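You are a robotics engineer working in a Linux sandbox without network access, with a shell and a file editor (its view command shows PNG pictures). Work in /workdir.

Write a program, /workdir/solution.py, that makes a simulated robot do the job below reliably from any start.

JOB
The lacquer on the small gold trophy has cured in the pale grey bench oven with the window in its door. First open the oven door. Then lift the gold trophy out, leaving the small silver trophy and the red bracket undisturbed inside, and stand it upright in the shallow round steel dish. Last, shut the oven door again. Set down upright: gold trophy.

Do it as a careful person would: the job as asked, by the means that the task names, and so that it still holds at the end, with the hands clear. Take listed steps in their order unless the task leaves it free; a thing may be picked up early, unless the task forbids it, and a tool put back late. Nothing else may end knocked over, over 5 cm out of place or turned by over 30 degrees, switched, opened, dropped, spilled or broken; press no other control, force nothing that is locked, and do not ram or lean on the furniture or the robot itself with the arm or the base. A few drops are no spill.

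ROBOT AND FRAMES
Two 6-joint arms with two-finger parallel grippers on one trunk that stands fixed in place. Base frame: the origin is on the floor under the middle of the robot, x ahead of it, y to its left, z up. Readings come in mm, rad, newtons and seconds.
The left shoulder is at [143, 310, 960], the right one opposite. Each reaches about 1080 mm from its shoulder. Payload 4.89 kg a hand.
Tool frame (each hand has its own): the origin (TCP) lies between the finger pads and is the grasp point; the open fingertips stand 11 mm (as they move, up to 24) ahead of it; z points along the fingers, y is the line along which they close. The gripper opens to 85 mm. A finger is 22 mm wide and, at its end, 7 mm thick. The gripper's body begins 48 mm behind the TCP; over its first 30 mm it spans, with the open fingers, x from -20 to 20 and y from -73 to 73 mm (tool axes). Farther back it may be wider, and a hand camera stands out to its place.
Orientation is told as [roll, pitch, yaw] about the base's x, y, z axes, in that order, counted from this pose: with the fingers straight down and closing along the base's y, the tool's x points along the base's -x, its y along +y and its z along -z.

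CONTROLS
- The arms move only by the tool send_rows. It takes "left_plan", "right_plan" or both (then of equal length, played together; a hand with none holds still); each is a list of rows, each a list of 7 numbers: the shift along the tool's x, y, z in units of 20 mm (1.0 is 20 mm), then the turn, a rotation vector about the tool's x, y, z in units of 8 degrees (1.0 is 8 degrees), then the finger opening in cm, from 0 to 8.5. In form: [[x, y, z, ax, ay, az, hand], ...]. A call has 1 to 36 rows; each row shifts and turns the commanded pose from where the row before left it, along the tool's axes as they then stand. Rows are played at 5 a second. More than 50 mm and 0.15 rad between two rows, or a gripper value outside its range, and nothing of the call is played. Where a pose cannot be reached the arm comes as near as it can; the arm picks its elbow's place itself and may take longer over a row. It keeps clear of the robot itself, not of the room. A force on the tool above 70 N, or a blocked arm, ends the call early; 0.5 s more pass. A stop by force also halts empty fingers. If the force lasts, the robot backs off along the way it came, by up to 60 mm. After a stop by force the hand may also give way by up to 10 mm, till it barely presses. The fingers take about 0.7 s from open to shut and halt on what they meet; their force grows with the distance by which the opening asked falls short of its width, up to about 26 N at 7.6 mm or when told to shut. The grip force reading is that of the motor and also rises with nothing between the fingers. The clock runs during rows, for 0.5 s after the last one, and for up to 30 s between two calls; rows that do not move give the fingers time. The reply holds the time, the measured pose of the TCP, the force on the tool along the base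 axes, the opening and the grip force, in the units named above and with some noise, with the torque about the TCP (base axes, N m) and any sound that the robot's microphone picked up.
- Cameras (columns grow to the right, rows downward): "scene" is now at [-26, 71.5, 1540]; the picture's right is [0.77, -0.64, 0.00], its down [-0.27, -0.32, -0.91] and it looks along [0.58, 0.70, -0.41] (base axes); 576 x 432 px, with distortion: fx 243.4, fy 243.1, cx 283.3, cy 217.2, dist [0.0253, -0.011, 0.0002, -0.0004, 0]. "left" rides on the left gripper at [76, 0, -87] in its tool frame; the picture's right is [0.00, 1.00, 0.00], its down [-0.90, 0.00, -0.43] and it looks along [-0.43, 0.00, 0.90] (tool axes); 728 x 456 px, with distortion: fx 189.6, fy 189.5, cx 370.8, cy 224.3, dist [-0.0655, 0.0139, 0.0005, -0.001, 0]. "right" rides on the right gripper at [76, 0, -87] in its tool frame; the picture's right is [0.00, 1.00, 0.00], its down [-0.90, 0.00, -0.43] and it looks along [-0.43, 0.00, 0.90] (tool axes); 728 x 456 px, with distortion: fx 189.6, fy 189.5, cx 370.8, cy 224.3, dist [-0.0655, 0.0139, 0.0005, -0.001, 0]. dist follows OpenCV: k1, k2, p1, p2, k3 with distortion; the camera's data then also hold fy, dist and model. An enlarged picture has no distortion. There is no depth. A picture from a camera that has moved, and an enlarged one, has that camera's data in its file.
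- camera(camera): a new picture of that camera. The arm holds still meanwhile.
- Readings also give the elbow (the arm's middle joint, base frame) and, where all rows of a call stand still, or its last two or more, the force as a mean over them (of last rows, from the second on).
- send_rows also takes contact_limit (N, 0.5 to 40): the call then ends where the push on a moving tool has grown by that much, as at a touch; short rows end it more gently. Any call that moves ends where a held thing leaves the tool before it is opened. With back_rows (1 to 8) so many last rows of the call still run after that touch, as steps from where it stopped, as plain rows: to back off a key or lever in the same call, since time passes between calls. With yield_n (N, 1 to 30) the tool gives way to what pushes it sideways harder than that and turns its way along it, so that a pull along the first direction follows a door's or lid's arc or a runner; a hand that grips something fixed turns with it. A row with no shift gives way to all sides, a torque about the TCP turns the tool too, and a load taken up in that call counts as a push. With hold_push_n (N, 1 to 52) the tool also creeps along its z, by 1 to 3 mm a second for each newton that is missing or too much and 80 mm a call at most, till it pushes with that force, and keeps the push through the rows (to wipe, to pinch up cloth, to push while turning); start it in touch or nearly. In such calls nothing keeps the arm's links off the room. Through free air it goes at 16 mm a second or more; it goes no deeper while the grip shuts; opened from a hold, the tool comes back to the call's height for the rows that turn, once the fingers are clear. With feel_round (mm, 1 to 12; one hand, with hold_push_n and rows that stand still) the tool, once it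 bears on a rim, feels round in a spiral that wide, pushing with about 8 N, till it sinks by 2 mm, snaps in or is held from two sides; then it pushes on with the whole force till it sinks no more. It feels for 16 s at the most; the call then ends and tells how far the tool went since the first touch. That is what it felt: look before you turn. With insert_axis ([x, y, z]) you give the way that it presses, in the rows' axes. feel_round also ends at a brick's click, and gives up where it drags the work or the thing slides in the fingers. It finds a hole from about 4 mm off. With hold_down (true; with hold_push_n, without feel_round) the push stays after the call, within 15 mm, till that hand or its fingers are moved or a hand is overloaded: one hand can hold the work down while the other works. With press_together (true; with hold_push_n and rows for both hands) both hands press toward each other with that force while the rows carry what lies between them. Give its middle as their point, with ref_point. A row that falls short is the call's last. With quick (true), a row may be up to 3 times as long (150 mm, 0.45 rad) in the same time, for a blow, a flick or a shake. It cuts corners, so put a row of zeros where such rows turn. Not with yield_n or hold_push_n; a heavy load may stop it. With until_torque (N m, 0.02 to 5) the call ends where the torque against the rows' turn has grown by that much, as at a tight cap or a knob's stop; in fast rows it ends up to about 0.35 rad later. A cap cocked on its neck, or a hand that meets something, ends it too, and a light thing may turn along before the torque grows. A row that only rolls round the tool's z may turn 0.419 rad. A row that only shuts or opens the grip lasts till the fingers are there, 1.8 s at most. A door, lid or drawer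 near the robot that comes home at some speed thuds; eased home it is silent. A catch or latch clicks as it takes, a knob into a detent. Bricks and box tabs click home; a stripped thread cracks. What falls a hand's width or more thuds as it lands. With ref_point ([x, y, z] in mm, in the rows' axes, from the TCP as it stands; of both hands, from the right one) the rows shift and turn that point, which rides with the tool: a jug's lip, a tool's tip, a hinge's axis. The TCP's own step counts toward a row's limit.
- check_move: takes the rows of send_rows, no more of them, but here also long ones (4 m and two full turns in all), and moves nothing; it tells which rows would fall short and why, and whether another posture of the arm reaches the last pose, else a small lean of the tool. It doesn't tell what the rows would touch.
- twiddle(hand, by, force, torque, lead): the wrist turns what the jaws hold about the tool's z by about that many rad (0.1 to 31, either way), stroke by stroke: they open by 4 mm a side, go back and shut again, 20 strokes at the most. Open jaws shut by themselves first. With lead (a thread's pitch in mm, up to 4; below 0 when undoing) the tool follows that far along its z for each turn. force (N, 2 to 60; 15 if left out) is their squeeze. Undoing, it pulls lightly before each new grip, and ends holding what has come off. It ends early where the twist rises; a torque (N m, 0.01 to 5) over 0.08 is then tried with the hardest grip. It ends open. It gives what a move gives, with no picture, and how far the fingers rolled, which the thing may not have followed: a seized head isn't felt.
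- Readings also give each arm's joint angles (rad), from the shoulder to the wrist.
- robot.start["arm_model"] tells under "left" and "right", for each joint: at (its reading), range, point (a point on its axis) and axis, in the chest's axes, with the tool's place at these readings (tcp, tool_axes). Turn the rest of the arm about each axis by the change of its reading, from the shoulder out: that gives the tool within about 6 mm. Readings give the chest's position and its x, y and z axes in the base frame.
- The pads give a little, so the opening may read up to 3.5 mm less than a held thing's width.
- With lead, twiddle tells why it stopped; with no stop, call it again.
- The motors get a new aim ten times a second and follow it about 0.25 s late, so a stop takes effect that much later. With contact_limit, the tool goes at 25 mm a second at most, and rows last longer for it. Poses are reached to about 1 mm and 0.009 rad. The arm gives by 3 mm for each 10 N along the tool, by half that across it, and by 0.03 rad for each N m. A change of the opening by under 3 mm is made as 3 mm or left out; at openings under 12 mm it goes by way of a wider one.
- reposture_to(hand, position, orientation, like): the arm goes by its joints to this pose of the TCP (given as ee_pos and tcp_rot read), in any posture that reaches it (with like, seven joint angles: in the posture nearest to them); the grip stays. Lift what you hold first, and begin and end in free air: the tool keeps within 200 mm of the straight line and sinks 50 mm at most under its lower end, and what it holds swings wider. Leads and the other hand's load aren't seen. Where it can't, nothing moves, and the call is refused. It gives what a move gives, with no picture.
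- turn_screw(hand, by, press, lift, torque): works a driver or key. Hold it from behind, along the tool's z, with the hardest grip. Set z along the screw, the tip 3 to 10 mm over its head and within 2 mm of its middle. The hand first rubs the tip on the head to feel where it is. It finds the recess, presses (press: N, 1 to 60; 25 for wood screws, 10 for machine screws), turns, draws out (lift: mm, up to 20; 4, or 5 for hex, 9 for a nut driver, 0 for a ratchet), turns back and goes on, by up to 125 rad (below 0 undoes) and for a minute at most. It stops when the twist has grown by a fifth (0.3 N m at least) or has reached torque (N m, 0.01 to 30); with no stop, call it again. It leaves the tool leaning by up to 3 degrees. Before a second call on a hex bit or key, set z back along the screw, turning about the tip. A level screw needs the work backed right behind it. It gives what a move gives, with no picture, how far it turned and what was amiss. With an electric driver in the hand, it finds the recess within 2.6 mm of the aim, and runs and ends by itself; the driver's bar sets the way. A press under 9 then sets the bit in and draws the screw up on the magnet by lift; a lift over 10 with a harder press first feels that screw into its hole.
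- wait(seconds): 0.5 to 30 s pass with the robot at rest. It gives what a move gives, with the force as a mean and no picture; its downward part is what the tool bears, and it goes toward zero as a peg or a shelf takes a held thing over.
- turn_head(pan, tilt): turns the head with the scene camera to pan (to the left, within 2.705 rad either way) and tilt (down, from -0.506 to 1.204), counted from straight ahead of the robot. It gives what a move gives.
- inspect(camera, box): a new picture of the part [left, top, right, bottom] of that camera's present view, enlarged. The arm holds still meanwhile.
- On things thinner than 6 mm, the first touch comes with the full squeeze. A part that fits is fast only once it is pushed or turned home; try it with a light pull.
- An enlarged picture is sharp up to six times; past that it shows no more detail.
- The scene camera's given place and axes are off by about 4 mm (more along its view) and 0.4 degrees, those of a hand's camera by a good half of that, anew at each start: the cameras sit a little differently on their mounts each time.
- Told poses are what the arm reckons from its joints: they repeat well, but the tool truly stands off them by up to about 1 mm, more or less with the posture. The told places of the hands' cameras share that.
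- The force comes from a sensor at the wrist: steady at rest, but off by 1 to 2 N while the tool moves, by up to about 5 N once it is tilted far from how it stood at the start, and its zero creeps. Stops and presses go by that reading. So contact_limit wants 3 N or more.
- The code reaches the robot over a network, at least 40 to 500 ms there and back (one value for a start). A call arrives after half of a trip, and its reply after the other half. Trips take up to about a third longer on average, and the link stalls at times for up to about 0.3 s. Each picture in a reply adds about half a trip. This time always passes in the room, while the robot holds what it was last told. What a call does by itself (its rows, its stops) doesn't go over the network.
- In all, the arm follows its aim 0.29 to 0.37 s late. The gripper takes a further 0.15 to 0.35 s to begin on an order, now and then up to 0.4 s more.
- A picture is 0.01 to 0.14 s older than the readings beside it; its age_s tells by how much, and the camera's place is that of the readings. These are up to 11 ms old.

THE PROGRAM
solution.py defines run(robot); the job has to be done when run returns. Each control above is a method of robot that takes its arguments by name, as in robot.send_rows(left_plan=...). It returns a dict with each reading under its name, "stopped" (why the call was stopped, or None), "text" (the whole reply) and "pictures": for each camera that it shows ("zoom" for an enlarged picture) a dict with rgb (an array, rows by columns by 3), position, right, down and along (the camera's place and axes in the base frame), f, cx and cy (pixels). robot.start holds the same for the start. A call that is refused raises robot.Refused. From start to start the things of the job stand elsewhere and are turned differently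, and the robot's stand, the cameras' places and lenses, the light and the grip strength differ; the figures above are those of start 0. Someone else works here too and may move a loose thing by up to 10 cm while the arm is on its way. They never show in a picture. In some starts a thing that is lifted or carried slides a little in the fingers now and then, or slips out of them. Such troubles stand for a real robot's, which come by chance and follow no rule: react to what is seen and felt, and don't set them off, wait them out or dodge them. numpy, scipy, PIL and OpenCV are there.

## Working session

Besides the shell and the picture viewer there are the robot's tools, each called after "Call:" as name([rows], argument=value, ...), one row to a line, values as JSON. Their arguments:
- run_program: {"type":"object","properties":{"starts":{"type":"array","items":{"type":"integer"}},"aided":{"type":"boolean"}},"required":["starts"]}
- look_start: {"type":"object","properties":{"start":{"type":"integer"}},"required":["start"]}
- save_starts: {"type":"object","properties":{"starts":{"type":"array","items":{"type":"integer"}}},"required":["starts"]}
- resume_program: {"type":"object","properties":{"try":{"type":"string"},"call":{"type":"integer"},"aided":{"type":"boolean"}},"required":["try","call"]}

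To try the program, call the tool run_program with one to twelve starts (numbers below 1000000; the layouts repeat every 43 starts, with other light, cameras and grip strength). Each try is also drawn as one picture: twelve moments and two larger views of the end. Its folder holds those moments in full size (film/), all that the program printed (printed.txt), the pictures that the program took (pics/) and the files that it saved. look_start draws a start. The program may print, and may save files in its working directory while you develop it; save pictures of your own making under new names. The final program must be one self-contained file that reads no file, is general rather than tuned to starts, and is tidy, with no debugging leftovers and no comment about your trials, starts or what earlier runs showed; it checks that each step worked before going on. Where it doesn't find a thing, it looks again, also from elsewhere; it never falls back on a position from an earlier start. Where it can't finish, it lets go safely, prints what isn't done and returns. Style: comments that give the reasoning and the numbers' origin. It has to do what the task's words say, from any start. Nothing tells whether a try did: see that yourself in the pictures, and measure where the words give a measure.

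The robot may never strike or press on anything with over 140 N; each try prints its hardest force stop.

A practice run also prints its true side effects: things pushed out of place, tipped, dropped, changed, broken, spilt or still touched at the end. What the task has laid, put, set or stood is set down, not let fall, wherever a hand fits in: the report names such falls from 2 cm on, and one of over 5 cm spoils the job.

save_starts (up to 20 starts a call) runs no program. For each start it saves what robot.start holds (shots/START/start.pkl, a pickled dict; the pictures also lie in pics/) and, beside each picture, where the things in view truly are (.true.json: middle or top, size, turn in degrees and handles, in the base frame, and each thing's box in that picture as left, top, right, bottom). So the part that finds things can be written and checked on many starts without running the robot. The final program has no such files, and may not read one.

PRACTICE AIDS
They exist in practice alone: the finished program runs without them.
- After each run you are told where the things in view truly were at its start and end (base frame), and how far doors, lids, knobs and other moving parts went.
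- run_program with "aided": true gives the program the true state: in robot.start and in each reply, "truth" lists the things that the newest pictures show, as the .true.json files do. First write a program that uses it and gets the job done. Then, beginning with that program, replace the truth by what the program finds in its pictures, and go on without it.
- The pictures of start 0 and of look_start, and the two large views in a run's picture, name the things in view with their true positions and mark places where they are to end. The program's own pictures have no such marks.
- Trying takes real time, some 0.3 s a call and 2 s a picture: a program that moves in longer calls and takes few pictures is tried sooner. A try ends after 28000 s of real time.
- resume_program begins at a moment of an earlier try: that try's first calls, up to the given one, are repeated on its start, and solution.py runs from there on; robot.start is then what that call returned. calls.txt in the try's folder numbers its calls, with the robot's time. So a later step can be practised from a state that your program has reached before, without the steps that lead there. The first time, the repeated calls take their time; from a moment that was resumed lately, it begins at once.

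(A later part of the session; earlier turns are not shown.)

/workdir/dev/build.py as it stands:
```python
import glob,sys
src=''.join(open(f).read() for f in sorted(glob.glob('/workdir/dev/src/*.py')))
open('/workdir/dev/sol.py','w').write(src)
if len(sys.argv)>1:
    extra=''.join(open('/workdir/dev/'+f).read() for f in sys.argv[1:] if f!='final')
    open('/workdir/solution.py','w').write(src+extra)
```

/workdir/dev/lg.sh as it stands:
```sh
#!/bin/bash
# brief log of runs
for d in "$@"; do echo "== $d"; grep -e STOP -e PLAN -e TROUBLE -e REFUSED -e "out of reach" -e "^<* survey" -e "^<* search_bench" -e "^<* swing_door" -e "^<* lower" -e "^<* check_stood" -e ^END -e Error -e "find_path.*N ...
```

```bash
cd /workdir; cat dev/src/6_job*; cat dev/logged.py
```

```text
# ---------------------------------------------------------------------------
# The job
# ---------------------------------------------------------------------------

WIDE_OPEN = DOOR_STOP - np.radians(1)
AT_CATCH = 0.08  # the door's angle within which its catch pulls

# What to enlarge, in the oven's frame; the fingers in the tool's.
OVEN_FRONT = box_corners((-10, -530, -10), (30, 20, 350))
OVEN_INSIDE = box_corners((45, -335, 85), (280, -25, 215))
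DOOR_SWEEP = box_corners((-380, -380, 0), (30, 150, 340))
FINGERS = box_corners((-15, -60, -55), (15, 60, 15))

# Places for a hand's camera in the oven's frame, each with a roll.  Two views
# rolled against each other show how the camera truly sits on the hand.
EYES_SHUT = [((-330, -60, 330), 1.3), ((-300, -260, 300), -1.3)]
EYES_OPEN = [("left", (-200, -170, 240), 1.3), ("left", (-230, -60, 290), -1.3),
             ("right", (-200, -330, 280), 1.3), ("right", (-230, -210, 300), -1.3)]
EYES_NEARER = [("left", (-90, -80, 270), 0), ("right", (-90, -280, 270), 0), ("right", (-140, -180, 180), 0)]
BOTH_SIDES = [(-140, 120, 210), (-140, -120, 210)]  # from a thing on the bench


def round_about(point, reach):
    return point + box_corners([-reach] * 3, [reach] * 3)


def stretch_of_bench(y, half):
    """An area, and the corners of the space above it.  Behind it stand the oven and other people's things."""
    return ((BENCH_EDGE, 220), (y - half, y + half)), box_corners((BENCH_EDGE, y - half, 0), (200, y + half, 60))


class Job(Worker):
    def __init__(self, robot):
        super().__init__(robot)
        self.finger_views, self.oven_views = [], []  # all that tell about the oven's place and the cameras' mounts
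        self.gold_views = []  # those that show the gold trophy where it is now
        self.confirmed = False  # a full search has found it just where the one before did

    # -- the oven ------------------------------------------------------------

    def refit_oven(self, reaches):
        return fit_oven(self.room, self.mounts, self.oven_views, self.finger_views, reaches) > 0.5

    def find_oven(self):
        for hand, arm in self.arms.items():
            position, axes = arm.measured()
            box = self.body.box_round(hand, position + FINGERS @ axes.T)
            self.finger_views.append((self.enlarge(hand, box), position, axes))
        for pan in (None, 0.0, 0.8, -0.8):
            if pan is not None:
                self.body.turn_head(pan, 0.5)
            self.room.origin, self.room.yaw = np.zeros(3), 0.0
            whole = [0, 0, *self.body.cameras["scene"].size.tolist()]
            place = spot_oven(self.behind_arms(self.enlarge("scene", whole)))
            if place is not None:
                self.room.origin, self.room.yaw = place[:3], place[3]
                self.oven_views = [self.look("scene", OVEN_FRONT)]
                if self.refit_oven((20, 12, 7, 5)):
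                    return
        raise Trouble("the oven was not found")

    def study_oven(self):
        """Measure the oven closely, with the hand that is to open it."""
        hand = self.best_swing(WIDE_OPEN).posture.hand
        for eye, roll in EYES_SHUT:
            seeing = self.move_eye([hand, OTHER[hand]], eye, (20, -255, 170), roll)
            if seeing:
                self.oven_views.append(self.look(seeing, OVEN_FRONT))
        if not self.refit_oven((14, 9, 6, 4)):
            raise Trouble("the close views do not show the oven where the head saw it")

    # -- the door ------------------------------------------------------------

    def best_swing(self, goal):
        options = swings(self.at_home(), goal)
        if not options:
            raise Trouble("the door's handle is out of reach")
        return options[0]

    def swing_door(self, swing):
        """Take the handle, swing the door as planned, let go, and look how it stands."""
        arm = self.take(swing.posture)
        arm.grip(HANDLE_OPENING)
        self.go(arm, swing.poses[0])
        if 6 < arm.grip(0) < 14:  # the bar is 10 mm thick
            clicks = self.body.clicks
            path = respace(swing.poses, np.interp(swing.angles, [0.03, 0.15], [2.5, 20]))
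            caught = self.room.handle_angle(path[1:, :3]) < AT_CATCH
            # The catch takes up to 40 N; elsewhere the door runs freely unless something is in its way.
            parts = np.split(np.arange(len(caught)), np.flatnonzero(np.diff(caught)) + 1)
            arrived = all(arm.follow(path[part + 1], **({} if caught[part[0]] else {"contact_limit": 30})) for part in parts)
            if arrived and swing.angles[-1] == 0 and self.body.clicks == clicks:
                push = np.r_[turn_z(self.room.yaw) @ (14, 0, 0), 0, 0, 0]  # the arm gives by 3 mm for each 10 N
                arm.follow(straight(path[-1], path[-1] + push, 1)[1:], contact_limit=40)
                arm.follow(path[-1:])
            self.room.door = max(self.room.handle_angle(arm.measured()[0]), 0.0)
        arm.grip(HANDLE_OPENING)
        self.park(arm)
        self.look_at_door()

    def look_at_door(self):
        """The hand knows best where it left the door, unless the head sees that it did not stay there."""
        seen = spot_door(self.behind_arms(self.enlarge("scene", self.body.box_round("scene", self.room.to_base(DOOR_SWEEP)))))
        if seen is not None and abs(seen - self.room.door) > 0.025:
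            self.room.door = seen

    def open_door(self):
        for _ in range(3):
            swing = self.best_swing(WIDE_OPEN)
            if swing.angles[-1] - self.room.door < 0.15:
                break
            self.swing_door(swing)
            if self.room.door > WIDE_OPEN - 0.15:
                break
        if self.room.door < 0.9:
            raise Trouble("the door did not open far enough")

    def shut_door(self):
        gold = self.room.gold
        if gold is not None and not gold.on_shelf and in_sweep(gold.middle, self.room.door):
            raise Trouble("the gold trophy is in the door's way")
        for _ in range(4):
            if self.room.door < 0.012:  # from 0.02 on the catch draws it home
                return
            self.swing_door(self.best_swing(0.0))
        raise Trouble("the door did not shut")

    # -- finding the loose things ----------------------------------------------

    def survey(self):
        """Find the things on the shelf.  False if the gold trophy is not among them."""
        views = []
        for eyes in (EYES_OPEN, EYES_NEARER):
            for hand, eye, roll in eyes:
                if self.move_eye([hand], eye, (120, -200, 160), roll):
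                    self.oven_views.append(self.look(hand, OVEN_FRONT))
                    views.append(self.look(hand, OVEN_INSIDE))
            self.park_both()
            views.append(self.look("scene", OVEN_FRONT))
            self.oven_views.append(views[-1])
            self.refit_oven((9, 6, 4))
            gold, silver, bracket = spot_shelf(views, self.room)
            if all(thing is not None for thing in (gold, silver, bracket)):
                break
        if silver is None or bracket is None:
            raise Trouble("the silver trophy or the bracket cannot be seen, so the hand could not keep clear of it")
        self.room.silver, self.room.bracket = silver, bracket
        if gold is not None:
            self.room.gold, self.gold_views = gold, hidden_by(silver, views)
        return gold is not None

    def search_bench(self, y):
        """Look for the gold trophy on the bench round y, roughly and then closely.  False if it is not there."""
        area, corners = stretch_of_bench(y, 200)
        views = self.look_round(corners, [(-170, 110, 300), (-170, -110, 300)])
        guess, plainness = spot_gold(views, replace(self.room, gold=None, dish=None), area, 0)
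        if plainness < FAINT:
            return False
        self.room.gold = guess
        views += self.look_round(round_about(guess.middle, 80), BOTH_SIDES)
        gold, plainness = fit_trophy(views, guess, (15, 15, 25), 0.6)  # it may lean on something
        if gold.axis[2] > 0.97:
            gold, plainness = fit_trophy(views, Trophy(gold.foot), (5, 5, 3), 0)
        self.room.gold, self.gold_views = gold, views
        return plainness > PLAIN

    def find_gold(self):
        """Find the gold trophy anew, beginning where it was last."""
        last = self.room.gold
        searches = [self.survey] + [partial(self.search_bench, y) for y in (-180, -520, -860)]
        if last is not None and not last.on_shelf:
            searches.insert(0, partial(self.search_bench, last.middle[1]))
        if not any(search() for search in searches):
            self.room.gold = None
            raise Trouble("the gold trophy is neither in the oven nor on the bench")

    def find_dish(self):
        for offsets in ([], [(-200, 0, 380)]):
            for y in (-600, 0, -1150):  # beside the oven, before it, and farther along
                area, corners = stretch_of_bench(y, 330)
                dish = spot_dish(hidden_by(self.room.gold, self.look_round(corners, offsets)), area)
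                if dish is not None:
                    self.room.dish = dish
                    return
        raise Trouble("the steel dish was not found")

    def follow_dish(self, views, trophy):
        """Note the dish's place anew if these views show it; someone may have moved it by up to 100 mm."""
        dish = spot_dish(hidden_by(trophy, views), self.room.dish[:2, None] + (-125, 125))
        if dish is not None:
            self.room.dish = dish
        return dish is not None

    # -- moving the trophy -------------------------------------------------------

    def check_gold(self, arm):
        """Look at the trophy from the approaching hand; better its place, or find that it was moved."""
        gold = self.room.gold
        views = hidden_by(self.room.silver, [self.look(arm.hand, round_about(gold.middle, 110))])
        scope, lean = ((1, 1, 0), 0) if gold.stands else ((1, 1, 0.3), 0.1)
        seen, plainness = fit_trophy(views, gold, 12 * np.array(scope), lean)
        if plainness > PLAIN:
            # One view tells well where across the picture it is, and less well how far.
            shift, sight = seen.middle - gold.middle, unit(gold.middle - views[0].eye)
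            moved = np.linalg.norm(np.cross(shift, sight)) > 5 or abs(shift @ sight) > 10
        else:
            # It may only be hidden, so it counts as moved if it shows somewhere else.
            seen, plainness = spot_gold(views, replace(self.room, gold=None, dish=None),
                                        gold.middle[:2, None] + (-140, 140), SHELF * gold.on_shelf)
            moved = plainness > PLAIN and np.linalg.norm(seen.middle - gold.middle) > 15
        if not moved:
            self.gold_views += views
            self.room.gold, _ = fit_trophy(self.gold_views, gold, 4 * np.array(scope), lean / 2)
        elif not self.confirmed:  # one view does not outweigh two full searches
            raise Trouble("the gold trophy is no longer where it was")

    def check_hold(self, arm, points=np.zeros((0, 3))):
        """Look how the trophy sits in the hand.  Returns the views, which also show these points."""
        points = np.r_[points, round_about(self.room.to_oven(arm.position), 90)]
        views = [self.look(camera, points) for camera in (arm.hand, "scene")]
        swing = 0.6 if self.room.gold.stands else 1.5  # one that was taken lying may come to hang
        hold, plainness = fit_hold(views, self.room, arm.taken, arm.pose(), swing)
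        if plainness > PLAIN:
            arm.hold = hold
        return views

    def held(self, arm):
        """The trophy where the hand has it."""
        (foot,), (axis,) = in_hand(arm.hold)
        position, axes = arm.measured()
        return Trophy(self.room.to_oven(position + axes @ foot), turn_z(-self.room.yaw) @ axes @ axis)

    def pick_up(self, arm, plan):
        """Go to the grasp in stages, looking again after each, and lift the trophy."""
        arm.grip(plan.grasp.opening)
        way = plan.way_in
        for distance in (230, 120, 55, 0):
            way = self.go(arm, grasp_poses(self.room, plan.grasp, self.room.gold)[0], way, distance)
            if distance:
                self.check_gold(arm)
        if not LEAST_GRIP < arm.grip(0) < 52:
            arm.grip(plan.grasp.opening)
            raise Trouble("the fingers did not close on the gold trophy")
        arm.taken = arm.hold = plan.grasp
        self.drive(arm, straight(arm.pose(), raised(self.now(), arm.hold, arm.pose(), self.room.gold.on_shelf), 3))
        if not self.room.gold.stands:
            self.check_hold(arm)

    def carry(self, arm, place, way):
        """Bring the trophy just above a place, looking on the way.  Returns the place, for the dish may move."""
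        to_dish = place.foot is self.room.dish
        for distance in (140, 0, 0, 0):
            aim, room = set_down_pose(self.now(), arm.hold, place)
            if room < LEAST_ROOM:
                raise Trouble("the hand cannot put the trophy there as it holds it now")
            way = self.go(arm, raised(self.now(), arm.hold, aim, place.on_shelf), way, distance)
            if to_dish or not distance:
                views = self.check_hold(arm, round_about(place.foot, 150 * to_dish))
                if to_dish and self.follow_dish(views, self.held(arm)):
                    place = Trophy(self.room.dish)
            if not distance and lengths(set_down_pose(self.now(), arm.hold, place)[0] - aim) < 15:
                break
        return place

    def lower(self, arm, end, depth):
        """Go down to a pose and on by up to depth, till something bears the trophy.  False if nothing does."""
        hanging = arm.lifting_force()
        near, deepest = end + [0, 0, 8, 0, 0, 0], end - [0, 0, depth, 0, 0, 0]
        path = np.r_[straight(arm.pose(), near, 5), straight(near, deepest, 1 + depth / 100)]
        # The force is up to 2 N off while the tool moves, so the lightest stop may be a false
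        # one.  It counts if most of the trophy's 2.3 N are off the hand; else a firmer touch tells.
        if not self.follow(arm, path[1:], contact_limit=3) and arm.lifting_force() - hanging > 1.5:
            return True
        return not self.follow(arm, path[path[:, 2] < arm.position[2]], contact_limit=5)

    def release(self, arm, stands):
        """Open the fingers as far as there is room for them."""
        held = self.held(arm)
        self.room.gold, arm.hold = Trophy(held.foot) if stands else held, None
        openings = np.arange(LET_GO_WIDTH, 85, 4)
        rooms = self.now().clearance(arm.posture, np.tile(arm.pose(), (len(openings), 1)), openings)
        arm.grip(openings[rooms.argmax()])

    def put_down(self, arm, place, way=None):
        """Carry the trophy to a place, set it down by touch, and let go."""
        for _ in range(3):
            place, way = self.carry(arm, place, way), None
            hover, end = arm.pose(), set_down_pose(self.now(), arm.hold, place)[0]
            if self.lower(arm, end, depth=16) and arm.position[2] - end[2] < 14:  # any higher, it is on the rim
                return self.release(arm, place.stands)
            self.follow(arm, straight(arm.pose(), hover, 8)[1:])
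        raise Trouble("the trophy does not come to rest where it should")

    def put_aside(self, arm):
        """Be rid of the trophy without dropping it: in a free place, or failing that right below."""
        places = [place for place in free_places(self.now()) if set_down_pose(self.now(), arm.hold, place)[1] > 4]
        for place in places[:3]:
            if arm.hold:
                with suppress(Trouble):
                    self.put_down(arm, place)
        if arm.hold:
            self.lower(arm, arm.pose() - [0, 0, 10, 0, 0, 0], depth=max(self.held(arm).foot[2], 0) + 10)
            self.release(arm, self.held(arm).axis[2] > 0.97)

    def let_go(self):
        for arm in self.arms.values():
            if arm.hold:
                self.put_aside(arm)

    def check_stood(self, arm):
        """Draw the hand back and look whether the trophy is as it was put, and where the dish is."""
        gold, home = self.room.gold, home_pose(arm.posture)
        points = round_about(gold.middle, 100)
        way = self.go(arm, home, until=np.linalg.norm(home[:3] - arm.position) - 110)
        views = [self.look(arm.hand, points)]
        self.go(arm, home, way)
        self.park(arm)
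        views.append(self.look("scene", points))
        seen, plainness = fit_trophy(views, gold, (14, 14, 5), 0.4)
        if gold.on_shelf or not gold.stands or plainness < PLAIN or seen.axis[2] < 0.985:
            self.find_gold()
        else:
            self.room.gold, self.gold_views = fit_trophy(views, Trophy(seen.foot), (5, 5, 3), 0)[0], views
        if not gold.on_shelf and not self.follow_dish(views, self.room.gold):
            self.find_dish()

    def in_dish(self):
        gold = self.room.gold
        return gold.stands and np.linalg.norm(gold.foot - self.room.dish) < DISH_FLOOR_RADIUS - 13  # with all its block

    def move_trophy(self):
        self.find_gold()
        self.find_dish()
        for _ in range(7):
            plan = plan_fetch(self.at_home())
            if plan is None:
                raise Trouble("no hand can reach the gold trophy without disturbing something")
            before = self.room.gold
            try:
                arm = self.take(plan.grasp.posture)
                self.pick_up(arm, plan)
                self.put_down(arm, plan.place, plan.way_out)
                self.check_stood(arm)
            except Trouble as trouble:
                print(f"Looking again: {trouble}.")
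                self.let_go()
                self.find_gold()
                self.find_dish()
            if self.in_dish():
                return
            self.confirmed = np.linalg.norm(self.room.gold.middle - before.middle) < 5
        raise Trouble("too many tries went wrong")

    # -- all of it -----------------------------------------------------------

    def attempt(self, aim, *steps):
        """Do steps in turn; if one fails, tell what is not done and why."""
        try:
            for step in steps:
                step()
        except Trouble as trouble:
            print(f"NOT DONE: {aim}, because {trouble}.")
            return False
        return True

    def run(self):
        if not self.attempt("the whole job", self.raise_arms, self.find_oven, self.study_oven):
            return
        moved = self.attempt("opening the door and moving the trophy", self.open_door, self.move_trophy)
        shut = self.attempt("shutting the door", self.let_go, self.shut_door)
        if self.attempt("clearing the hands", self.park_both) and moved and shut:
            print("Done: the gold trophy stands in the dish and the oven is shut.")


def run(robot):
    Job(robot).run()


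# ---- development only: logging
import time as _time, json as _json, pickle as _pickle, traceback as _tb
np.set_printoptions(precision=1,suppress=True,linewidth=170)
_LOG=open('log.txt','w')
def log(*a): print(*a,file=_LOG,flush=True)
def _nm(p): return p.hand[0].upper()+' B'[p.back]+'uo'[p.over]
def _gs(g): return '%s y%3.0f p%3.0f r%4.0f h%3.0f s%2.0f w%2.0f'%(_nm(g.posture),*np.degrees(g[1:4]),*g[4:7])
def _ts(t): return 'None' if t is None else '%s%s'%(t.foot,'' if t.stands else ' ax[%.2f %.2f %.2f]'%tuple(t.axis))
_N=[0]; _TRUTH={}; _META=[]; _JOB=[]; _PICS=[0]
_call=Body.call
def _truth(r):
    tr=[t for t in r.get('truth',[]) if t['name']=='trophy']
    for t in r.get('truth',[]):
        if t['name']!='trophy': _TRUTH[t['name']]=t
    if len(tr)==2: _TRUTH['gold'],_TRUTH['silver']=tr
    elif len(tr)==1 and 'silver' in _TRUTH:
        _TRUTH['silver' if np.linalg.norm(np.subtract(tr[0]['centre'],_TRUTH['silver']['centre']))<20 else 'gold']=tr[0]
def _tt(name):
    return _JOB[0].room.to_oven(_TRUTH[name]['centre']) if name in _TRUTH and 'centre' in _TRUTH[name] else ''
def call(self,control,**a):
    try: r=_call(self,control,**a)
    except Trouble as e:
        _N[0]+=1; log('  #%d REFUSED'%_N[0],e); raise
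    _N[0]+=1; _truth(r)
    ex=[l for l in r['text'].split('\n') if not l.startswith(('left_','right_','chest','head','clock','stopped','stops so')) and 'joints allow' not in l]
    h='left' if 'left_plan' in a or a.get('hand')=='left' else 'right'
    if control in('send_rows','reposture_to'):
        log('  #%d %.0fs %s %s n%d %s'%(_N[0],r['clock'],h[0],control[:4],len(a.get(h+'_plan',[])),'cl%d'%a['contact_limit'] if 'contact_limit' in a else ''),_JOB[0].room.to_oven(r[h+'_ee_pos']),'F',r[h+'_force'],'w',r[h+'_gripper_width'],('STOP '+r['stopped'][:150]) if r['stopped'] else '',' | '.join(ex)[:220])
    if control=='wait': log('  #%d wait'%_N[0],r['left_force'],r['right_force'])
    if control=='inspect':
        j=_JOB[0]; p=r['pictures']['zoom']
        _META.append(dict(n=_N[0],camera=a['camera'],tag=list(_STACK),door=j.room.door,joints={h:x.joints() for h,x in j.arms.items()},width={h:x.width() for h,x in j.arms.items()},tool={h:x.measured() for h,x in j.arms.items()},
            truth=dict(_TRUTH),origin=j.room.origin,yaw=j.room.yaw,mounts=copy.deepcopy(j.mounts),
            room={k:(tuple(v) if isinstance(v,tuple) else v) for k,v in vars(j.room).items()},hold={h:x.hold and (tuple(x.hold[0]),*x.hold[1:]) for h,x in j.arms.items()}))
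        _pickle.dump(_META,open('meta.pkl','wb')); log('  #%d look'%_N[0],a['camera'],a['box'])
    return r
Body.call=call
_STACK=[]
def _trace(name,after=None):
    f=getattr(Job,name)
    def g(self,*a,**k):
        log('>'*(len(_STACK)+1),name); _STACK.append(name); t=_time.process_time()
        try: r=f(self,*a,**k)
        except Trouble as e:
            log('<'*len(_STACK),name,'TROUBLE',e); raise
        finally: _STACK.pop()
        if after: log('<'*(len(_STACK)+1),name,'cpu %.0fs'%(_time.process_time()-t),*after(self,r,*a))
        return r
    setattr(Job,name,g)
_init=Job.__init__
def _i(self,robot):
    _JOB.append(self); _truth(robot.start); _init(self,robot)
Job.__init__=_i
_oven=lambda s,r,*a:(s.room.origin,'%.2f'%np.degrees(s.room.yaw))
_gold=lambda s,r,*a:(r,'gold',_ts(s.room.gold),'true mid',_tt('gold'))
_dish=lambda s,r,*a:(r,'dish',s.room.dish,[_tt(k) for k in _TRUTH if 'dish' in k])
_door=lambda s,r,*a:('door %.1f'%np.degrees(s.room.door),'clicks',s.body.clicks)
for _n,_a in dict(find_oven=_oven,study_oven=_oven,swing_door=_door,look_at_door=_door,
    survey=lambda s,r:(*_gold(s,r),'silver',_ts(s.room.silver),_tt('silver'),'bracket',s.room.bracket),
    search_bench=_gold,find_dish=_dish,follow_dish=_dish,check_gold=_gold,check_stood=_gold,release=_gold,
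    check_hold=lambda s,r,arm,*a:(_gs(arm.hold),'held',_ts(s.held(arm)),'mid',s.held(arm).middle,'true',_tt('gold')),
    lower=lambda s,r,*a:(r,),pick_up=None,carry=None,put_down=None,put_aside=None).items():
    if hasattr(Job,_n): _trace(_n,_a)
def _wrap(name,show):
    f=globals()[name]
    def g(*a,**k):
        t=_time.process_time(); r=f(*a,**k); log('   ',name,*show(r,*a,**k),'%.1fs'%(_time.process_time()-t)); return r
    globals()[name]=g
def _shp(p,gaps,start,goal,*a):
    e=gaps(np.array([start,goal])); return ('ends',e.min(1),e.argmin(1),None if p is None else 'n%d room %.1f'%(len(p),gaps(respace(p,3.)).min()))
_wrap('find_path',_shp)
_wrap('fit_oven',lambda r,*a:('%.2f'%r,))
_wrap('fit_trophy',lambda r,*a,**k:(_ts(r[0]),'plain %.2f'%r[1]))
_wrap('fit_hold',lambda r,*a:(_gs(r[0]),'plain %.2f'%r[1]))
_wrap('spot_gold',lambda r,*a:(_ts(r[0]),'plain %.2f'%r[1]))
_wrap('spot_door',lambda r,*a:(r and np.degrees(r),))
_wrap('spot_dish',lambda r,*a:(r,))
_wrap('spot_oven',lambda r,*a:(r,))
_opts=grasp_options
def grasp_options(*a):
    for p in _opts(*a):
        log('OPTION',_gs(p[0])); yield p
_wrap('plan_fetch',lambda r,*a:('PLAN',r and _gs(r.grasp),r and _ts(r.place)))
_run=run
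def run(robot):
    try: _run(robot)
    except Exception:
        log(_tb.format_exc()); raise
    finally: log('END cpu %.0f s, %d calls'%(_time.process_time(),_N[0]))
```

```bash
cd /workdir; python3 dev/build.py logged.py; python3 -c "import ast;ast.parse(open('solution.py').read())"; wc -l solution.py; ls runs | tail -5
```

```text
2145 solution.py
033_start22
033_start25
033_start28
033_start29
033_start8
```

Call:
run_program(starts=[2,10,28,9,12,14,17,23], aided=true)

```text
start 2: the program ran to its end; ended at 438 s after 156 calls; force stops 0; side effects: none; picture: runs/034_start2/film.png
truly, at the start (base frame, mm): curing oven door middle [765.0, 79.0, 1074.0], turned to 0.0 degrees (shut 0.0, open 110.0); trophy middle [990.0, 197.0, 1048.0], turned 154.0 degrees; steel parts dish middle [681.0, -215.0, 913.0], turned -97.0 degrees; trophy middle [863.0, 5.0, 1048.0], turned -154.0 degrees; powdered bracket middle [851.0, 175.0, 1018.0], turned 160.0 degrees; curing oven heat dial middle [768.0, -175.0, 1100.0], turned to 0.0 degrees (shut 0.0, open 90.0); tarnished bolt middle [660.0, 498.0, 910.0], turned -90.0 degrees
truly, at the end (base frame, mm): curing oven door middle [765.0, 79.0, 1074.0], turned to -0.0 degrees (shut 0.0, open 110.0); trophy middle [678.0, -217.0, 956.0], turned 71.0 degrees; steel parts dish middle [681.0, -215.0, 913.0], turned -97.0 degrees; trophy middle [863.0, 5.0, 1048.0], turned -154.0 degrees; powdered bracket middle [850.0, 176.0, 1018.0], turned 160.0 degrees; curing oven heat dial middle [768.0, -175.0, 1100.0], turned to 0.0 degrees (shut 0.0, open 90.0)
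truly, parts that move: curing oven door turns from 0 (shut) to 110 (open) degrees: 0 at the start, 0 to 108.7 on the way, -0 at the end; curing oven heat dial turns from 0 (shut) to 90 (open) degrees: 0 at the start, 0 to 0 on the way, 0 at the end; curing oven start button slides from 0 (shut) to 5 (open) mm: -0 at the start, -0 to -0 on the way, -0 at the end; curing oven stop button slides from 0 (shut) to 5 (open) mm: -0 at the start, -0 to -0 on the way, -0 at the end; curing oven fan turns from 0 (shut) to 360 (open) degrees: 0 at the start, 0 to 0 on the way, 0 at the end; wing nuts drawer slides from 0 (shut) to 115 (open) mm: -0 at the start, -0 to -0 on the way, -0 at the end; axle nuts drawer slides from 0 (shut) to 115 (open) mm: 0 at the start, 0 to 0 on the way, 0 at the end; paint shaker start button slides from 0 (shut) to 5 (open) mm: -0 at the start, -0 to -0 on the way, -0 at the end
Done: the gold trophy stands in the dish and the oven is shut.

start 10: the program ran to its end; ended at 414 s after 135 calls; force stops 0; side effects: none; picture: runs/034_start10/film.png
truly, at the start (base frame, mm): curing oven door middle [765.0, 29.0, 1074.0], turned to 0.0 degrees (shut 0.0, open 110.0); trophy middle [983.0, -85.0, 1048.0], turned 67.0 degrees; steel parts dish middle [653.0, -272.0, 913.0], turned 133.0 degrees; trophy middle [886.0, -49.0, 1048.0], turned -92.0 degrees; powdered bracket middle [906.0, 59.0, 1018.0], turned 37.0 degrees
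truly, at the end (base frame, mm): curing oven door middle [765.0, 29.0, 1074.0], turned to -0.0 degrees (shut 0.0, open 110.0); trophy middle [651.0, -273.0, 956.0], turned 83.0 degrees; steel parts dish middle [653.0, -272.0, 913.0], turned 133.0 degrees; trophy middle [885.0, -49.0, 1048.0], turned -91.0 degrees; powdered bracket middle [906.0, 59.0, 1018.0], turned 37.0 degrees; curing oven heat dial middle [768.0, -225.0, 1100.0], turned to 0.0 degrees (shut 0.0, open 90.0)
truly, parts that move: curing oven door turns from 0 (shut) to 110 (open) degrees: 0 at the start, 0 to 109.2 on the way, -0 at the end; curing oven heat dial turns from 0 (shut) to 90 (open) degrees: 0 at the start, 0 to 0 on the way, 0 at the end; curing oven start button slides from 0 (shut) to 5 (open) mm: -0 at the start, -0 to -0 on the way, -0 at the end; curing oven stop button slides from 0 (shut) to 5 (open) mm: -0 at the start, -0 to -0 on the way, -0 at the end; curing oven fan turns from 0 (shut) to 360 (open) degrees: 0 at the start, 0 to 0 on the way, 0 at the end; dome nuts drawer slides from 0 (shut) to 115 (open) mm: 0 at the start, 0 to 0 on the way, 0 at the end; wing nuts drawer slides from 0 (shut) to 115 (open) mm: 0 at the start, 0 to 0 on the way, 0 at the end; axle nuts drawer slides from 0 (shut) to 115 (open) mm: 0 at the start, 0 to 0 on the way, 0 at the end
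Looking again: there is no free way for the right arm.
Done: the gold trophy stands in the dish and the oven is shut.

start 28: the program ran to its end; ended at 280 s after 81 calls; force stops 0; side effects: none; picture: runs/034_start28/film.png
truly, at the start (base frame, mm): curing oven door middle [765.0, -20.0, 1074.0], turned to 0.0 degrees (shut 0.0, open 110.0); trophy middle [982.0, 36.0, 1048.0], turned -172.0 degrees; steel parts dish middle [642.0, -254.0, 913.0], turned 80.0 degrees; trophy middle [888.0, 16.0, 1048.0], turned -165.0 degrees; powdered bracket middle [965.0, -59.0, 1018.0], turned 179.0 degrees
truly, at the end (base frame, mm): curing oven door middle [765.0, -20.0, 1074.0], turned to 0.0 degrees (shut 0.0, open 110.0); trophy middle [639.0, -253.0, 956.0], turned -162.0 degrees; steel parts dish middle [642.0, -254.0, 913.0], turned 80.0 degrees; trophy middle [888.0, 16.0, 1048.0], turned -165.0 degrees; powdered bracket middle [965.0, -59.0, 1018.0], turned 179.0 degrees; curing oven heat dial middle [768.0, -275.0, 1100.0], turned to 0.0 degrees (shut 0.0, open 90.0)
truly, parts that move: curing oven door turns from 0 (shut) to 110 (open) degrees: 0 at the start, 0 to 109.1 on the way, 0 at the end; curing oven heat dial turns from 0 (shut) to 90 (open) degrees: 0 at the start, 0 to 0 on the way, 0 at the end; curing oven start button slides from 0 (shut) to 5 (open) mm: -0 at the start, -0 to -0 on the way, -0 at the end; curing oven stop button slides from 0 (shut) to 5 (open) mm: -0 at the start, -0 to -0 on the way, -0 at the end; curing oven fan turns from 0 (shut) to 360 (open) degrees: 0 at the start, 0 to 0 on the way, 0 at the end; wing nuts drawer slides from 0 (shut) to 115 (open) mm: 0 at the start, 0 to 0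 on the way, 0 at the end; axle nuts drawer slides from 0 (shut) to 115 (open) mm: 0 at the start, 0 to 0 on the way, 0 at the end; dome nuts drawer slides from 0 (shut) to 115 (open) mm: 0 at the start, 0 to 0 on the way, 0 at the end
Done: the gold trophy stands in the dish and the oven is shut.

start 9: the program ran to its end; ended at 248 s after 72 calls; force stops 0; side effects: none; picture: runs/034_start9/film.png
truly, at the start (base frame, mm): curing oven door middle [865.0, 79.0, 1074.0], turned to 0.0 degrees (shut 0.0, open 110.0); trophy middle [989.0, 158.0, 1048.0], turned 114.0 degrees; steel parts dish middle [804.0, -328.0, 913.0], turned 92.0 degrees; trophy middle [1108.0, 79.0, 1048.0], turned 171.0 degrees; powdered bracket middle [956.0, 69.0, 1018.0], turned 152.0 degrees
truly, at the end (base frame, mm): curing oven door middle [865.0, 79.0, 1074.0], turned to -0.0 degrees (shut 0.0, open 110.0); trophy middle [803.0, -332.0, 956.0], turned 65.0 degrees; steel parts dish middle [804.0, -328.0, 913.0], turned 92.0 degrees; trophy middle [1108.0, 79.0, 1048.0], turned 171.0 degrees; powdered bracket middle [956.0, 69.0, 1018.0], turned 152.0 degrees
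truly, parts that move: curing oven door turns from 0 (shut) to 110 (open) degrees: 0 at the start, 0 to 109.1 on the way, -0 at the end; curing oven heat dial turns from 0 (shut) to 90 (open) degrees: 0 at the start, 0 to 0 on the way, 0 at the end; curing oven start button slides from 0 (shut) to 5 (open) mm: -0 at the start, -0 to -0 on the way, -0 at the end; curing oven stop button slides from 0 (shut) to 5 (open) mm: -0 at the start, -0 to -0 on the way, -0 at the end; curing oven fan turns from 0 (shut) to 360 (open) degrees: 0 at the start, 0 to 0 on the way, 0 at the end; axle nuts drawer slides from 0 (shut) to 115 (open) mm: 0 at the start, 0 to 0 on the way, 0 at the end; paint shaker start button slides from 0 (shut) to 5 (open) mm: -0 at the start, -0 to -0 on the way, -0 at the end; paint shaker stop button slides from 0 (shut) to 5 (open) mm: -0 at the start, -0 to -0 on the way, -0 at the end
Done: the gold trophy stands in the dish and the oven is shut.

start 12: the program ran to its end; ended at 255 s after 86 calls; force stops 0; side effects: none; picture: runs/034_start12/film.png
truly, at the start (base frame, mm): curing oven door middle [715.0, 30.0, 1074.0], turned to 0.0 degrees (shut 0.0, open 110.0); trophy middle [782.0, 146.0, 1048.0], turned 137.0 degrees; steel parts dish middle [809.0, -377.0, 913.0], turned 28.0 degrees; trophy middle [874.0, -81.0, 1048.0], turned 37.0 degrees; powdered bracket middle [826.0, 55.0, 1018.0], turned -11.0 degrees; curing oven heat dial middle [718.0, -225.0, 1100.0], turned to 0.0 degrees (shut 0.0, open 90.0); curing oven start button middle [721.0, -200.0, 960.0], slid to -0.0 (shut 0.0, open 5.0); curing oven stop button middle [721.0, -250.0, 960.0], slid to -0.0 (shut 0.0, open 5.0)
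truly, at the end (base frame, mm): curing oven door middle [715.0, 30.0, 1074.0], turned to -0.0 degrees (shut 0.0, open 110.0); trophy middle [809.0, -379.0, 956.0], turned 108.0 degrees; steel parts dish middle [809.0, -377.0, 913.0], turned 28.0 degrees; trophy middle [874.0, -81.0, 1048.0], turned 37.0 degrees; powdered bracket middle [826.0, 55.0, 1018.0], turned -11.0 degrees; curing oven heat dial middle [718.0, -225.0, 1100.0], turned to 0.0 degrees (shut 0.0, open 90.0)
truly, parts that move: curing oven door turns from 0 (shut) to 110 (open) degrees: 0 at the start, 0 to 109 on the way, -0 at the end; curing oven heat dial turns from 0 (shut) to 90 (open) degrees: 0 at the start, 0 to 0 on the way, 0 at the end; curing oven start button slides from 0 (shut) to 5 (open) mm: -0 at the start, -0 to -0 on the way, -0 at the end; curing oven stop button slides from 0 (shut) to 5 (open) mm: -0 at the start, -0 to -0 on the way, -0 at the end; curing oven fan turns from 0 (shut) to 360 (open) degrees: 0 at the start, 0 to 0 on the way, 0 at the end; paint shaker start button slides from 0 (shut) to 5 (open) mm: -0 at the start, -0 to -0 on the way, -0 at the end; paint shaker stop button slides from 0 (shut) to 5 (open) mm: -0 at the start, -0 to -0 on the way, -0 at the end; shaker clamp arm turns from 0 (shut) to 100 (open) degrees: -0 at the start, -0 to -0 on the way, -0 at the end
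Done: the gold trophy stands in the dish and the oven is shut.

start 14: the program ran to its end; ended at 228 s after 78 calls; force stops 0; side effects: none; picture: runs/034_start14/film.png
truly, at the start (base frame, mm): curing oven door middle [765.0, 79.0, 1074.0], turned to 0.0 degrees (shut 0.0, open 110.0); trophy middle [957.0, 122.0, 1048.0], turned -1.0 degrees; steel parts dish middle [831.0, -326.0, 913.0], turned 63.0 degrees; trophy middle [897.0, -30.0, 1048.0], turned -143.0 degrees; powdered bracket middle [875.0, 108.0, 1018.0], turned 76.0 degrees; curing oven heat dial middle [768.0, -175.0, 1100.0], turned to 0.0 degrees (shut 0.0, open 90.0); curing oven stop button middle [771.0, -200.0, 960.0], slid to -0.0 (shut 0.0, open 5.0); curing oven start button middle [771.0, -150.0, 960.0], slid to -0.0 (shut 0.0, open 5.0)
truly, at the end (base frame, mm): curing oven door middle [765.0, 79.0, 1074.0], turned to 0.0 degrees (shut 0.0, open 110.0); trophy middle [817.0, -333.0, 956.0], turned 31.0 degrees; steel parts dish middle [831.0, -326.0, 913.0], turned 63.0 degrees; trophy middle [897.0, -30.0, 1048.0], turned -143.0 degrees; powdered bracket middle [875.0, 108.0, 1018.0], turned 76.0 degrees; curing oven heat dial middle [768.0, -175.0, 1100.0], turned to 0.0 degrees (shut 0.0, open 90.0)
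truly, parts that move: curing oven door turns from 0 (shut) to 110 (open) degrees: 0 at the start, 0 to 109.1 on the way, 0 at the end; curing oven heat dial turns from 0 (shut) to 90 (open) degrees: 0 at the start, 0 to 0 on the way, 0 at the end; curing oven stop button slides from 0 (shut) to 5 (open) mm: -0 at the start, -0 to -0 on the way, -0 at the end; curing oven start button slides from 0 (shut) to 5 (open) mm: -0 at the start, -0 to -0 on the way, -0 at the end; curing oven fan turns from 0 (shut) to 360 (open) degrees: 0 at the start, 0 to 0 on the way, 0 at the end; wing nuts drawer slides from 0 (shut) to 115 (open) mm: 0 at the start, 0 to 0 on the way, 0 at the end; axle nuts drawer slides from 0 (shut) to 115 (open) mm: 0 at the start, 0 to 0 on the way, 0 at the end; paint shaker start button slides from 0 (shut) to 5 (open) mm: -0 at the start, -0 to -0 on the way, -0 at the end
Done: the gold trophy stands in the dish and the oven is shut.

start 17: the program ran to its end; ended at 222 s after 76 calls; force stops 0; side effects: none; picture: runs/034_start17/film.png
truly, at the start (base frame, mm): curing oven door middle [765.0, 179.0, 1074.0], turned to 0.0 degrees (shut 0.0, open 110.0); trophy middle [892.0, 178.0, 1048.0], turned -177.0 degrees; steel parts dish middle [721.0, -339.0, 913.0], turned 117.0 degrees; trophy middle [993.0, 105.0, 1048.0], turned 103.0 degrees; powdered bracket middle [947.0, 252.0, 1018.0], turned -7.0 degrees; curing oven heat dial middle [768.0, -75.0, 1100.0], turned to 0.0 degrees (shut 0.0, open 90.0)
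truly, at the end (base frame, mm): curing oven door middle [765.0, 179.0, 1074.0], turned to 0.0 degrees (shut 0.0, open 110.0); trophy middle [722.0, -336.0, 956.0], turned 172.0 degrees; steel parts dish middle [721.0, -339.0, 913.0], turned 117.0 degrees; trophy middle [993.0, 105.0, 1048.0], turned 103.0 degrees; powdered bracket middle [947.0, 252.0, 1018.0], turned -7.0 degrees
truly, parts that move: curing oven door turns from 0 (shut) to 110 (open) degrees: 0 at the start, 0 to 109.2 on the way, 0 at the end; curing oven heat dial turns from 0 (shut) to 90 (open) degrees: 0 at the start, 0 to 0 on the way, 0 at the end; curing oven start button slides from 0 (shut) to 5 (open) mm: -0 at the start, -0 to -0 on the way, -0 at the end; curing oven stop button slides from 0 (shut) to 5 (open) mm: -0 at the start, -0 to -0 on the way, -0 at the end; curing oven fan turns from 0 (shut) to 360 (open) degrees: 0 at the start, 0 to 0 on the way, 0 at the end; wing nuts drawer slides from 0 (shut) to 115 (open) mm: 0 at the start, 0 to 0 on the way, 0 at the end; paint shaker start button slides from 0 (shut) to 5 (open) mm: -0 at the start, -0 to -0 on the way, -0 at the end; paint shaker stop button slides from 0 (shut) to 5 (open) mm: -0 at the start, -0 to -0 on the way, -0 at the end
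Done: the gold trophy stands in the dish and the oven is shut.

start 23: the program ran to its end; ended at 224 s after 72 calls; force stops 0; side effects: none; picture: runs/034_start23/film.png
truly, at the start (base frame, mm): curing oven door middle [765.0, 30.0, 1074.0], turned to 0.0 degrees (shut 0.0, open 110.0); trophy middle [974.0, 56.0, 1048.0], turned 114.0 degrees; steel parts dish middle [843.0, -438.0, 913.0], turned 4.0 degrees; trophy middle [914.0, -33.0, 1048.0], turned 98.0 degrees
truly, at the end (base frame, mm): curing oven door middle [765.0, 30.0, 1074.0], turned to 0.0 degrees (shut 0.0, open 110.0); trophy middle [840.0, -435.0, 956.0], turned 84.0 degrees; steel parts dish middle [843.0, -438.0, 913.0], turned 4.0 degrees; trophy middle [914.0, -33.0, 1048.0], turned 98.0 degrees; powdered bracket middle [959.0, 131.0, 1018.0], turned -158.0 degrees; curing oven heat dial middle [768.0, -225.0, 1100.0], turned to 0.0 degrees (shut 0.0, open 90.0)
truly, parts that move: curing oven door turns from 0 (shut) to 110 (open) degrees: 0 at the start, 0 to 109.2 on the way, 0 at the end; curing oven heat dial turns from 0 (shut) to 90 (open) degrees: 0 at the start, 0 to 0 on the way, 0 at the end; curing oven start button slides from 0 (shut) to 5 (open) mm: -0 at the start, -0 to -0 on the way, -0 at the end; curing oven stop button slides from 0 (shut) to 5 (open) mm: -0 at the start, -0 to -0 on the way, -0 at the end; curing oven fan turns from 0 (shut) to 360 (open) degrees: 0 at the start, 0 to 0 on the way, 0 at the end; wing nuts drawer slides from 0 (shut) to 115 (open) mm: 0 at the start, 0 to 0 on the way, 0 at the end; axle nuts drawer slides from 0 (shut) to 115 (open) mm: 0 at the start, 0 to 0 on the way, 0 at the end; dome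 nuts drawer slides from 0 (shut) to 115 (open) mm: 0 at the start, 0 to 0 on the way, 0 at the end
Done: the gold trophy stands in the dish and the oven is shut.
```

```bash
cd /workdir; dev/lg.sh runs/034_start2 runs/034_start10 runs/034_start28 runs/034_start14; grep -n -A45 '> pick_up' runs/034_start14/log.txt | tail -5; sed -n '/> put_down/,/check_stood cpu/p' runs/034_start14/log.txt | cut -c1-220
```

```text
== runs/034_start2
< swing_door cpu 2s door 109.0 clicks 0
< survey cpu 4s True gold [236.7 -63.5  96. ] true mid [237.9 -63.7 148.5] silver [ 108.6 -256.    96. ] [ 110.2 -255.2  148.5] bracket [ 98.1 -86.3   2.8]
    plan_fetch PLAN RBu y 35 p 18 r-176 h 31 s31 w62 [  60. -290.   96.] 35.9s
  #65 206s r send n25 cl3 [  38.3 -261.7  136.4] F [-2.1, 0.3, -2.6] w 23.4 STOP touch row 11
  #68 211s r send n18 cl5 [  37.7 -262.4  134.7] F [-1.8, -0.1, 0.5] w 23.4 STOP touch row 5
<< lower cpu 0s True
<< survey cpu 5s True gold [  59.5 -290.5   96. ] true mid [  60.1 -290.1  148.6] silver [ 109.2 -255.7   96. ] [ 110.3 -255.3  148.6] bracket [ 98.1 -85.2   2.8]
< check_stood cpu 6s None gold [  59.5 -290.5   96. ] true mid [  60.1 -290.1  148.6]
    plan_fetch PLAN L o y-26 p  8 r  -0 h 74 s10 w53 [ -74.6 -474.     4. ] 26.4s
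  #128 359s l send n27 cl3 [ -86.4 -470.7   80.9] F [-3.6, -3.6, 1.6] w 40.9 STOP touch row 17
<< lower cpu 0s True
< check_stood cpu 1s None gold [ -75.7 -476.6    3. ] true mid [ -75.6 -476.6   56.6]
< swing_door cpu 3s door 0.0 clicks 1
END cpu 102 s, 156 calls
== runs/034_start10
< swing_door cpu 2s door 109.1 clicks 0
< survey cpu 5s True gold [ 230.7 -296.1   96. ] true mid [ 230.5 -295.   148.5] silver [ 132.7 -259.4   96. ] [ 133.4 -259.1  148.5] bracket [ 154.  -151.5    0.6]
    find_path ends [2.7 9.1] [74 80] None 3.7s
    plan_fetch PLAN RBu y-45 p 10 r  -1 h110 s11 w53 [  60. -210.   96.] 44.2s
    find_path ends [2.9 9. ] [171  81] None 4.3s
<< carry TROUBLE there is no free way for the right arm
< put_down TROUBLE there is no free way for the right arm
    find_path ends [2.9 9. ] [171  80] None 3.3s
<<< carry TROUBLE there is no free way for the right arm
<< put_down TROUBLE there is no free way for the right arm
  #71 250s r send n24 cl3 [  50.9 -240.5  207.1] F [-1.3, -0.1, -1.0] w 46.4 STOP touch row 13
<<< lower cpu 0s True
< survey cpu 6s True gold [  60.4 -250.4   96. ] true mid [  61.5 -250.3  148.5] silver [ 135.1 -260.    96. ] [ 132.5 -259.2  148.5] bracket [ 153.8 -151.7    0.6]
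    plan_fetch PLAN R u y-17 p 26 r  -0 h 94 s 4 w85 [-101.6 -480.9    4. ] 4.9s
  #118 349s r send n27 cl3 [-107.9 -483.3  100.3] F [0.3, -2.1, -0.5] w 44.4 STOP touch row 16
<< lower cpu 0s True
< check_stood cpu 1s None gold [ -98.8 -483.9    2.7] true mid [-101.3 -483.4   56.5]
< swing_door cpu 3s door 0.0 clicks 1
END cpu 99 s, 135 calls
== runs/034_start28
< swing_door cpu 2s door 108.9 clicks 0
< survey cpu 5s True gold [ 228.7 -123.    96. ] true mid [ 229.4 -125.1  148.7] silver [ 134.1 -144.3   96. ] [ 135.4 -144.9  148.7] bracket [ 212.1 -218.6    3.1]
    plan_fetch PLAN R u y-11 p 14 r  -0 h106 s 9 w53 [-112.9 -413.6    4. ] 17.3s
  #64 216s r send n28 cl3 [-125.2 -412.7  112. ] F [0.9, 1.4, 0.3] w 46.4 STOP touch row 16
<< lower cpu 0s True
< check_stood cpu 1s None gold [-112.7 -413.1    3.4] true mid [-114.1 -413.5   56.7]
< swing_door cpu 3s door 0.0 clicks 1
END cpu 46 s, 81 calls
== runs/034_start14
< swing_door cpu 2s door 109.1 clicks 0
< survey cpu 5s True gold [ 203.3 -138.5   96. ] true mid [ 205.2 -138.5  148.5] silver [ 143.5 -290.5   96. ] [ 145.1 -290.5  148.5] bracket [ 122.7 -153.1    1.3]
    plan_fetch PLAN R u y -3 p 23 r  -1 h 71 s13 w82 [  75.3 -584.7    4. ] 12.5s
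  #57 158s r send n27 cl3 [  59.9 -596.2   78.4] F [0.7, 1.9, 4.6] w 38.4 STOP touch row 14
<< lower cpu 0s True
< check_stood cpu 1s None gold [  66.7 -593.     4.1] true mid [  64.9 -593.4   56.5]
< swing_door cpu 3s door 0.0 clicks 1
END cpu 34 s, 78 calls
118->>> check_hold
119-  #54 look right [0, 0, 728, 456]
120-  #55 look scene [341, 203, 501, 323]
121-    fit_hold R u y -3 p 23 r   0 h 64 s21 w82 plain 0.42 0.3s
122-<<< check_hold cpu 0s R u y -3 p 23 r   0 h 64 s21 w82 held [  76.  -585.1   34.5] ax[0.00 -0.00 1.00] mid [  76.2 -585.3   86.5] true [  69.9 -589.4   86.5]
> put_down
>> carry
    find_path ends [ 9.  26.9] [ 67 172] n37 room 9.0 0.3s
  #50 149s r send n29  [ -71.8 -529.9  140.5] F [-0.5, 1.9, 1.8] w 38.4  
>>> check_hold
  #51 look right [0, 0, 728, 456]
  #52 look scene [340, 203, 500, 323]
    fit_hold R u y -3 p 23 r   0 h 64 s19 w82 plain 0.52 0.3s
<<< check_hold cpu 0s R u y -3 p 23 r   0 h 64 s19 w82 held [ -52.9 -520.4   69.8] ax[-0.03 -0.04 1.00] mid [ -54.7 -522.3  121.8] true [ -60.  -524.4  120.5]
>>> follow_dish
    spot_dish [  75.  -586.6    4. ] 0.1s
<<< follow_dish cpu 0s True dish [  75.  -586.6    4. ] [array([  78.9, -586.4,   13.5])]
    find_path ends [23.6 27.5] [172 172] n9 room 22.8 0.1s
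  #53 153s r send n8  [  59.8 -595.1  107.1] F [0.5, 1.6, 1.5] w 38.4  
>>> check_hold
  #54 look right [0, 0, 728, 456]
  #55 look scene [341, 203, 501, 323]
    fit_hold R u y -3 p 23 r   0 h 64 s21 w82 plain 0.42 0.3s
<<< check_hold cpu 0s R u y -3 p 23 r   0 h 64 s21 w82 held [  76.  -585.1   34.5] ax[0.00 -0.00 1.00] mid [  76.2 -585.3   86.5] true [  69.9 -589.4   86.5]
>>> follow_dish
    spot_dish [  76.4 -587.     4. ] 0.1s
<<< follow_dish cpu 0s True dish [  76.4 -587.     4. ] [array([  78.9, -586.4,   13.5])]
>> lower
  #56 wait [-0.7, 1.8, -2.5] [0.2, 1.7, 1.6]
  #57 158s r send n27 cl3 [  59.9 -596.2   78.4] F [0.7, 1.9, 4.6] w 38.4 STOP stopped in row 14 (right hand): the force on the tool changed by as much as was asked; the commanded pose now lies on the row's line, as far 
  #58 160s r send n3  [  59.9 -596.2   78.4] F [0.6, 1.8, 4.6] w 38.4  
  #59 wait [-0.5, 1.4, -2.5] [0.8, 1.8, 4.5]
<< lower cpu 0s True
>> release
  #60 163s r send n3  [  59.8 -596.1   78.4] F [0.1, 1.7, 4.4] w 82.8  
<< release cpu 0s None gold [  76.3 -586.2    5.8] true mid [  64.9 -593.4   56.5]
> check_stood
    find_path ends [19.4 79.1] [ 25 146] n22 room 19.4 0.8s
  #61 165s r send n4  [  -9.8 -609.   135.3] F [-0.4, 1.1, 3.9] w 82.8  
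  #62 look right [60, 0, 649, 369]
    find_path ends [63.7 79.1] [  3 146] n18 room 44.4 0.1s
  #63 170s r send n17  [-303.7 -532.5  470.9] F [0.0, 0.1, 3.8] w 82.8  
  #64 171s r repo n0  [-303.7 -532.3  470.9] F [0.6, 0.4, 3.3] w 82.8  
  #65 look scene [362, 209, 470, 290]
    fit_trophy [  64.3 -593.6    4.1] ax[0.04 0.01 1.00] plain 0.43 0.1s
    fit_trophy [  66.7 -593.     4.1] plain 0.41 0.1s
>> follow_dish
    spot_dish [  76.6 -586.8    4. ] 0.1s
<< follow_dish cpu 0s True dish [  76.6 -586.8    4. ] [array([  78.9, -586.4,   13.5])]
< check_stood cpu 1s None gold [  66.7 -593.     4.1] true mid [  64.9 -593.4   56.5]
```

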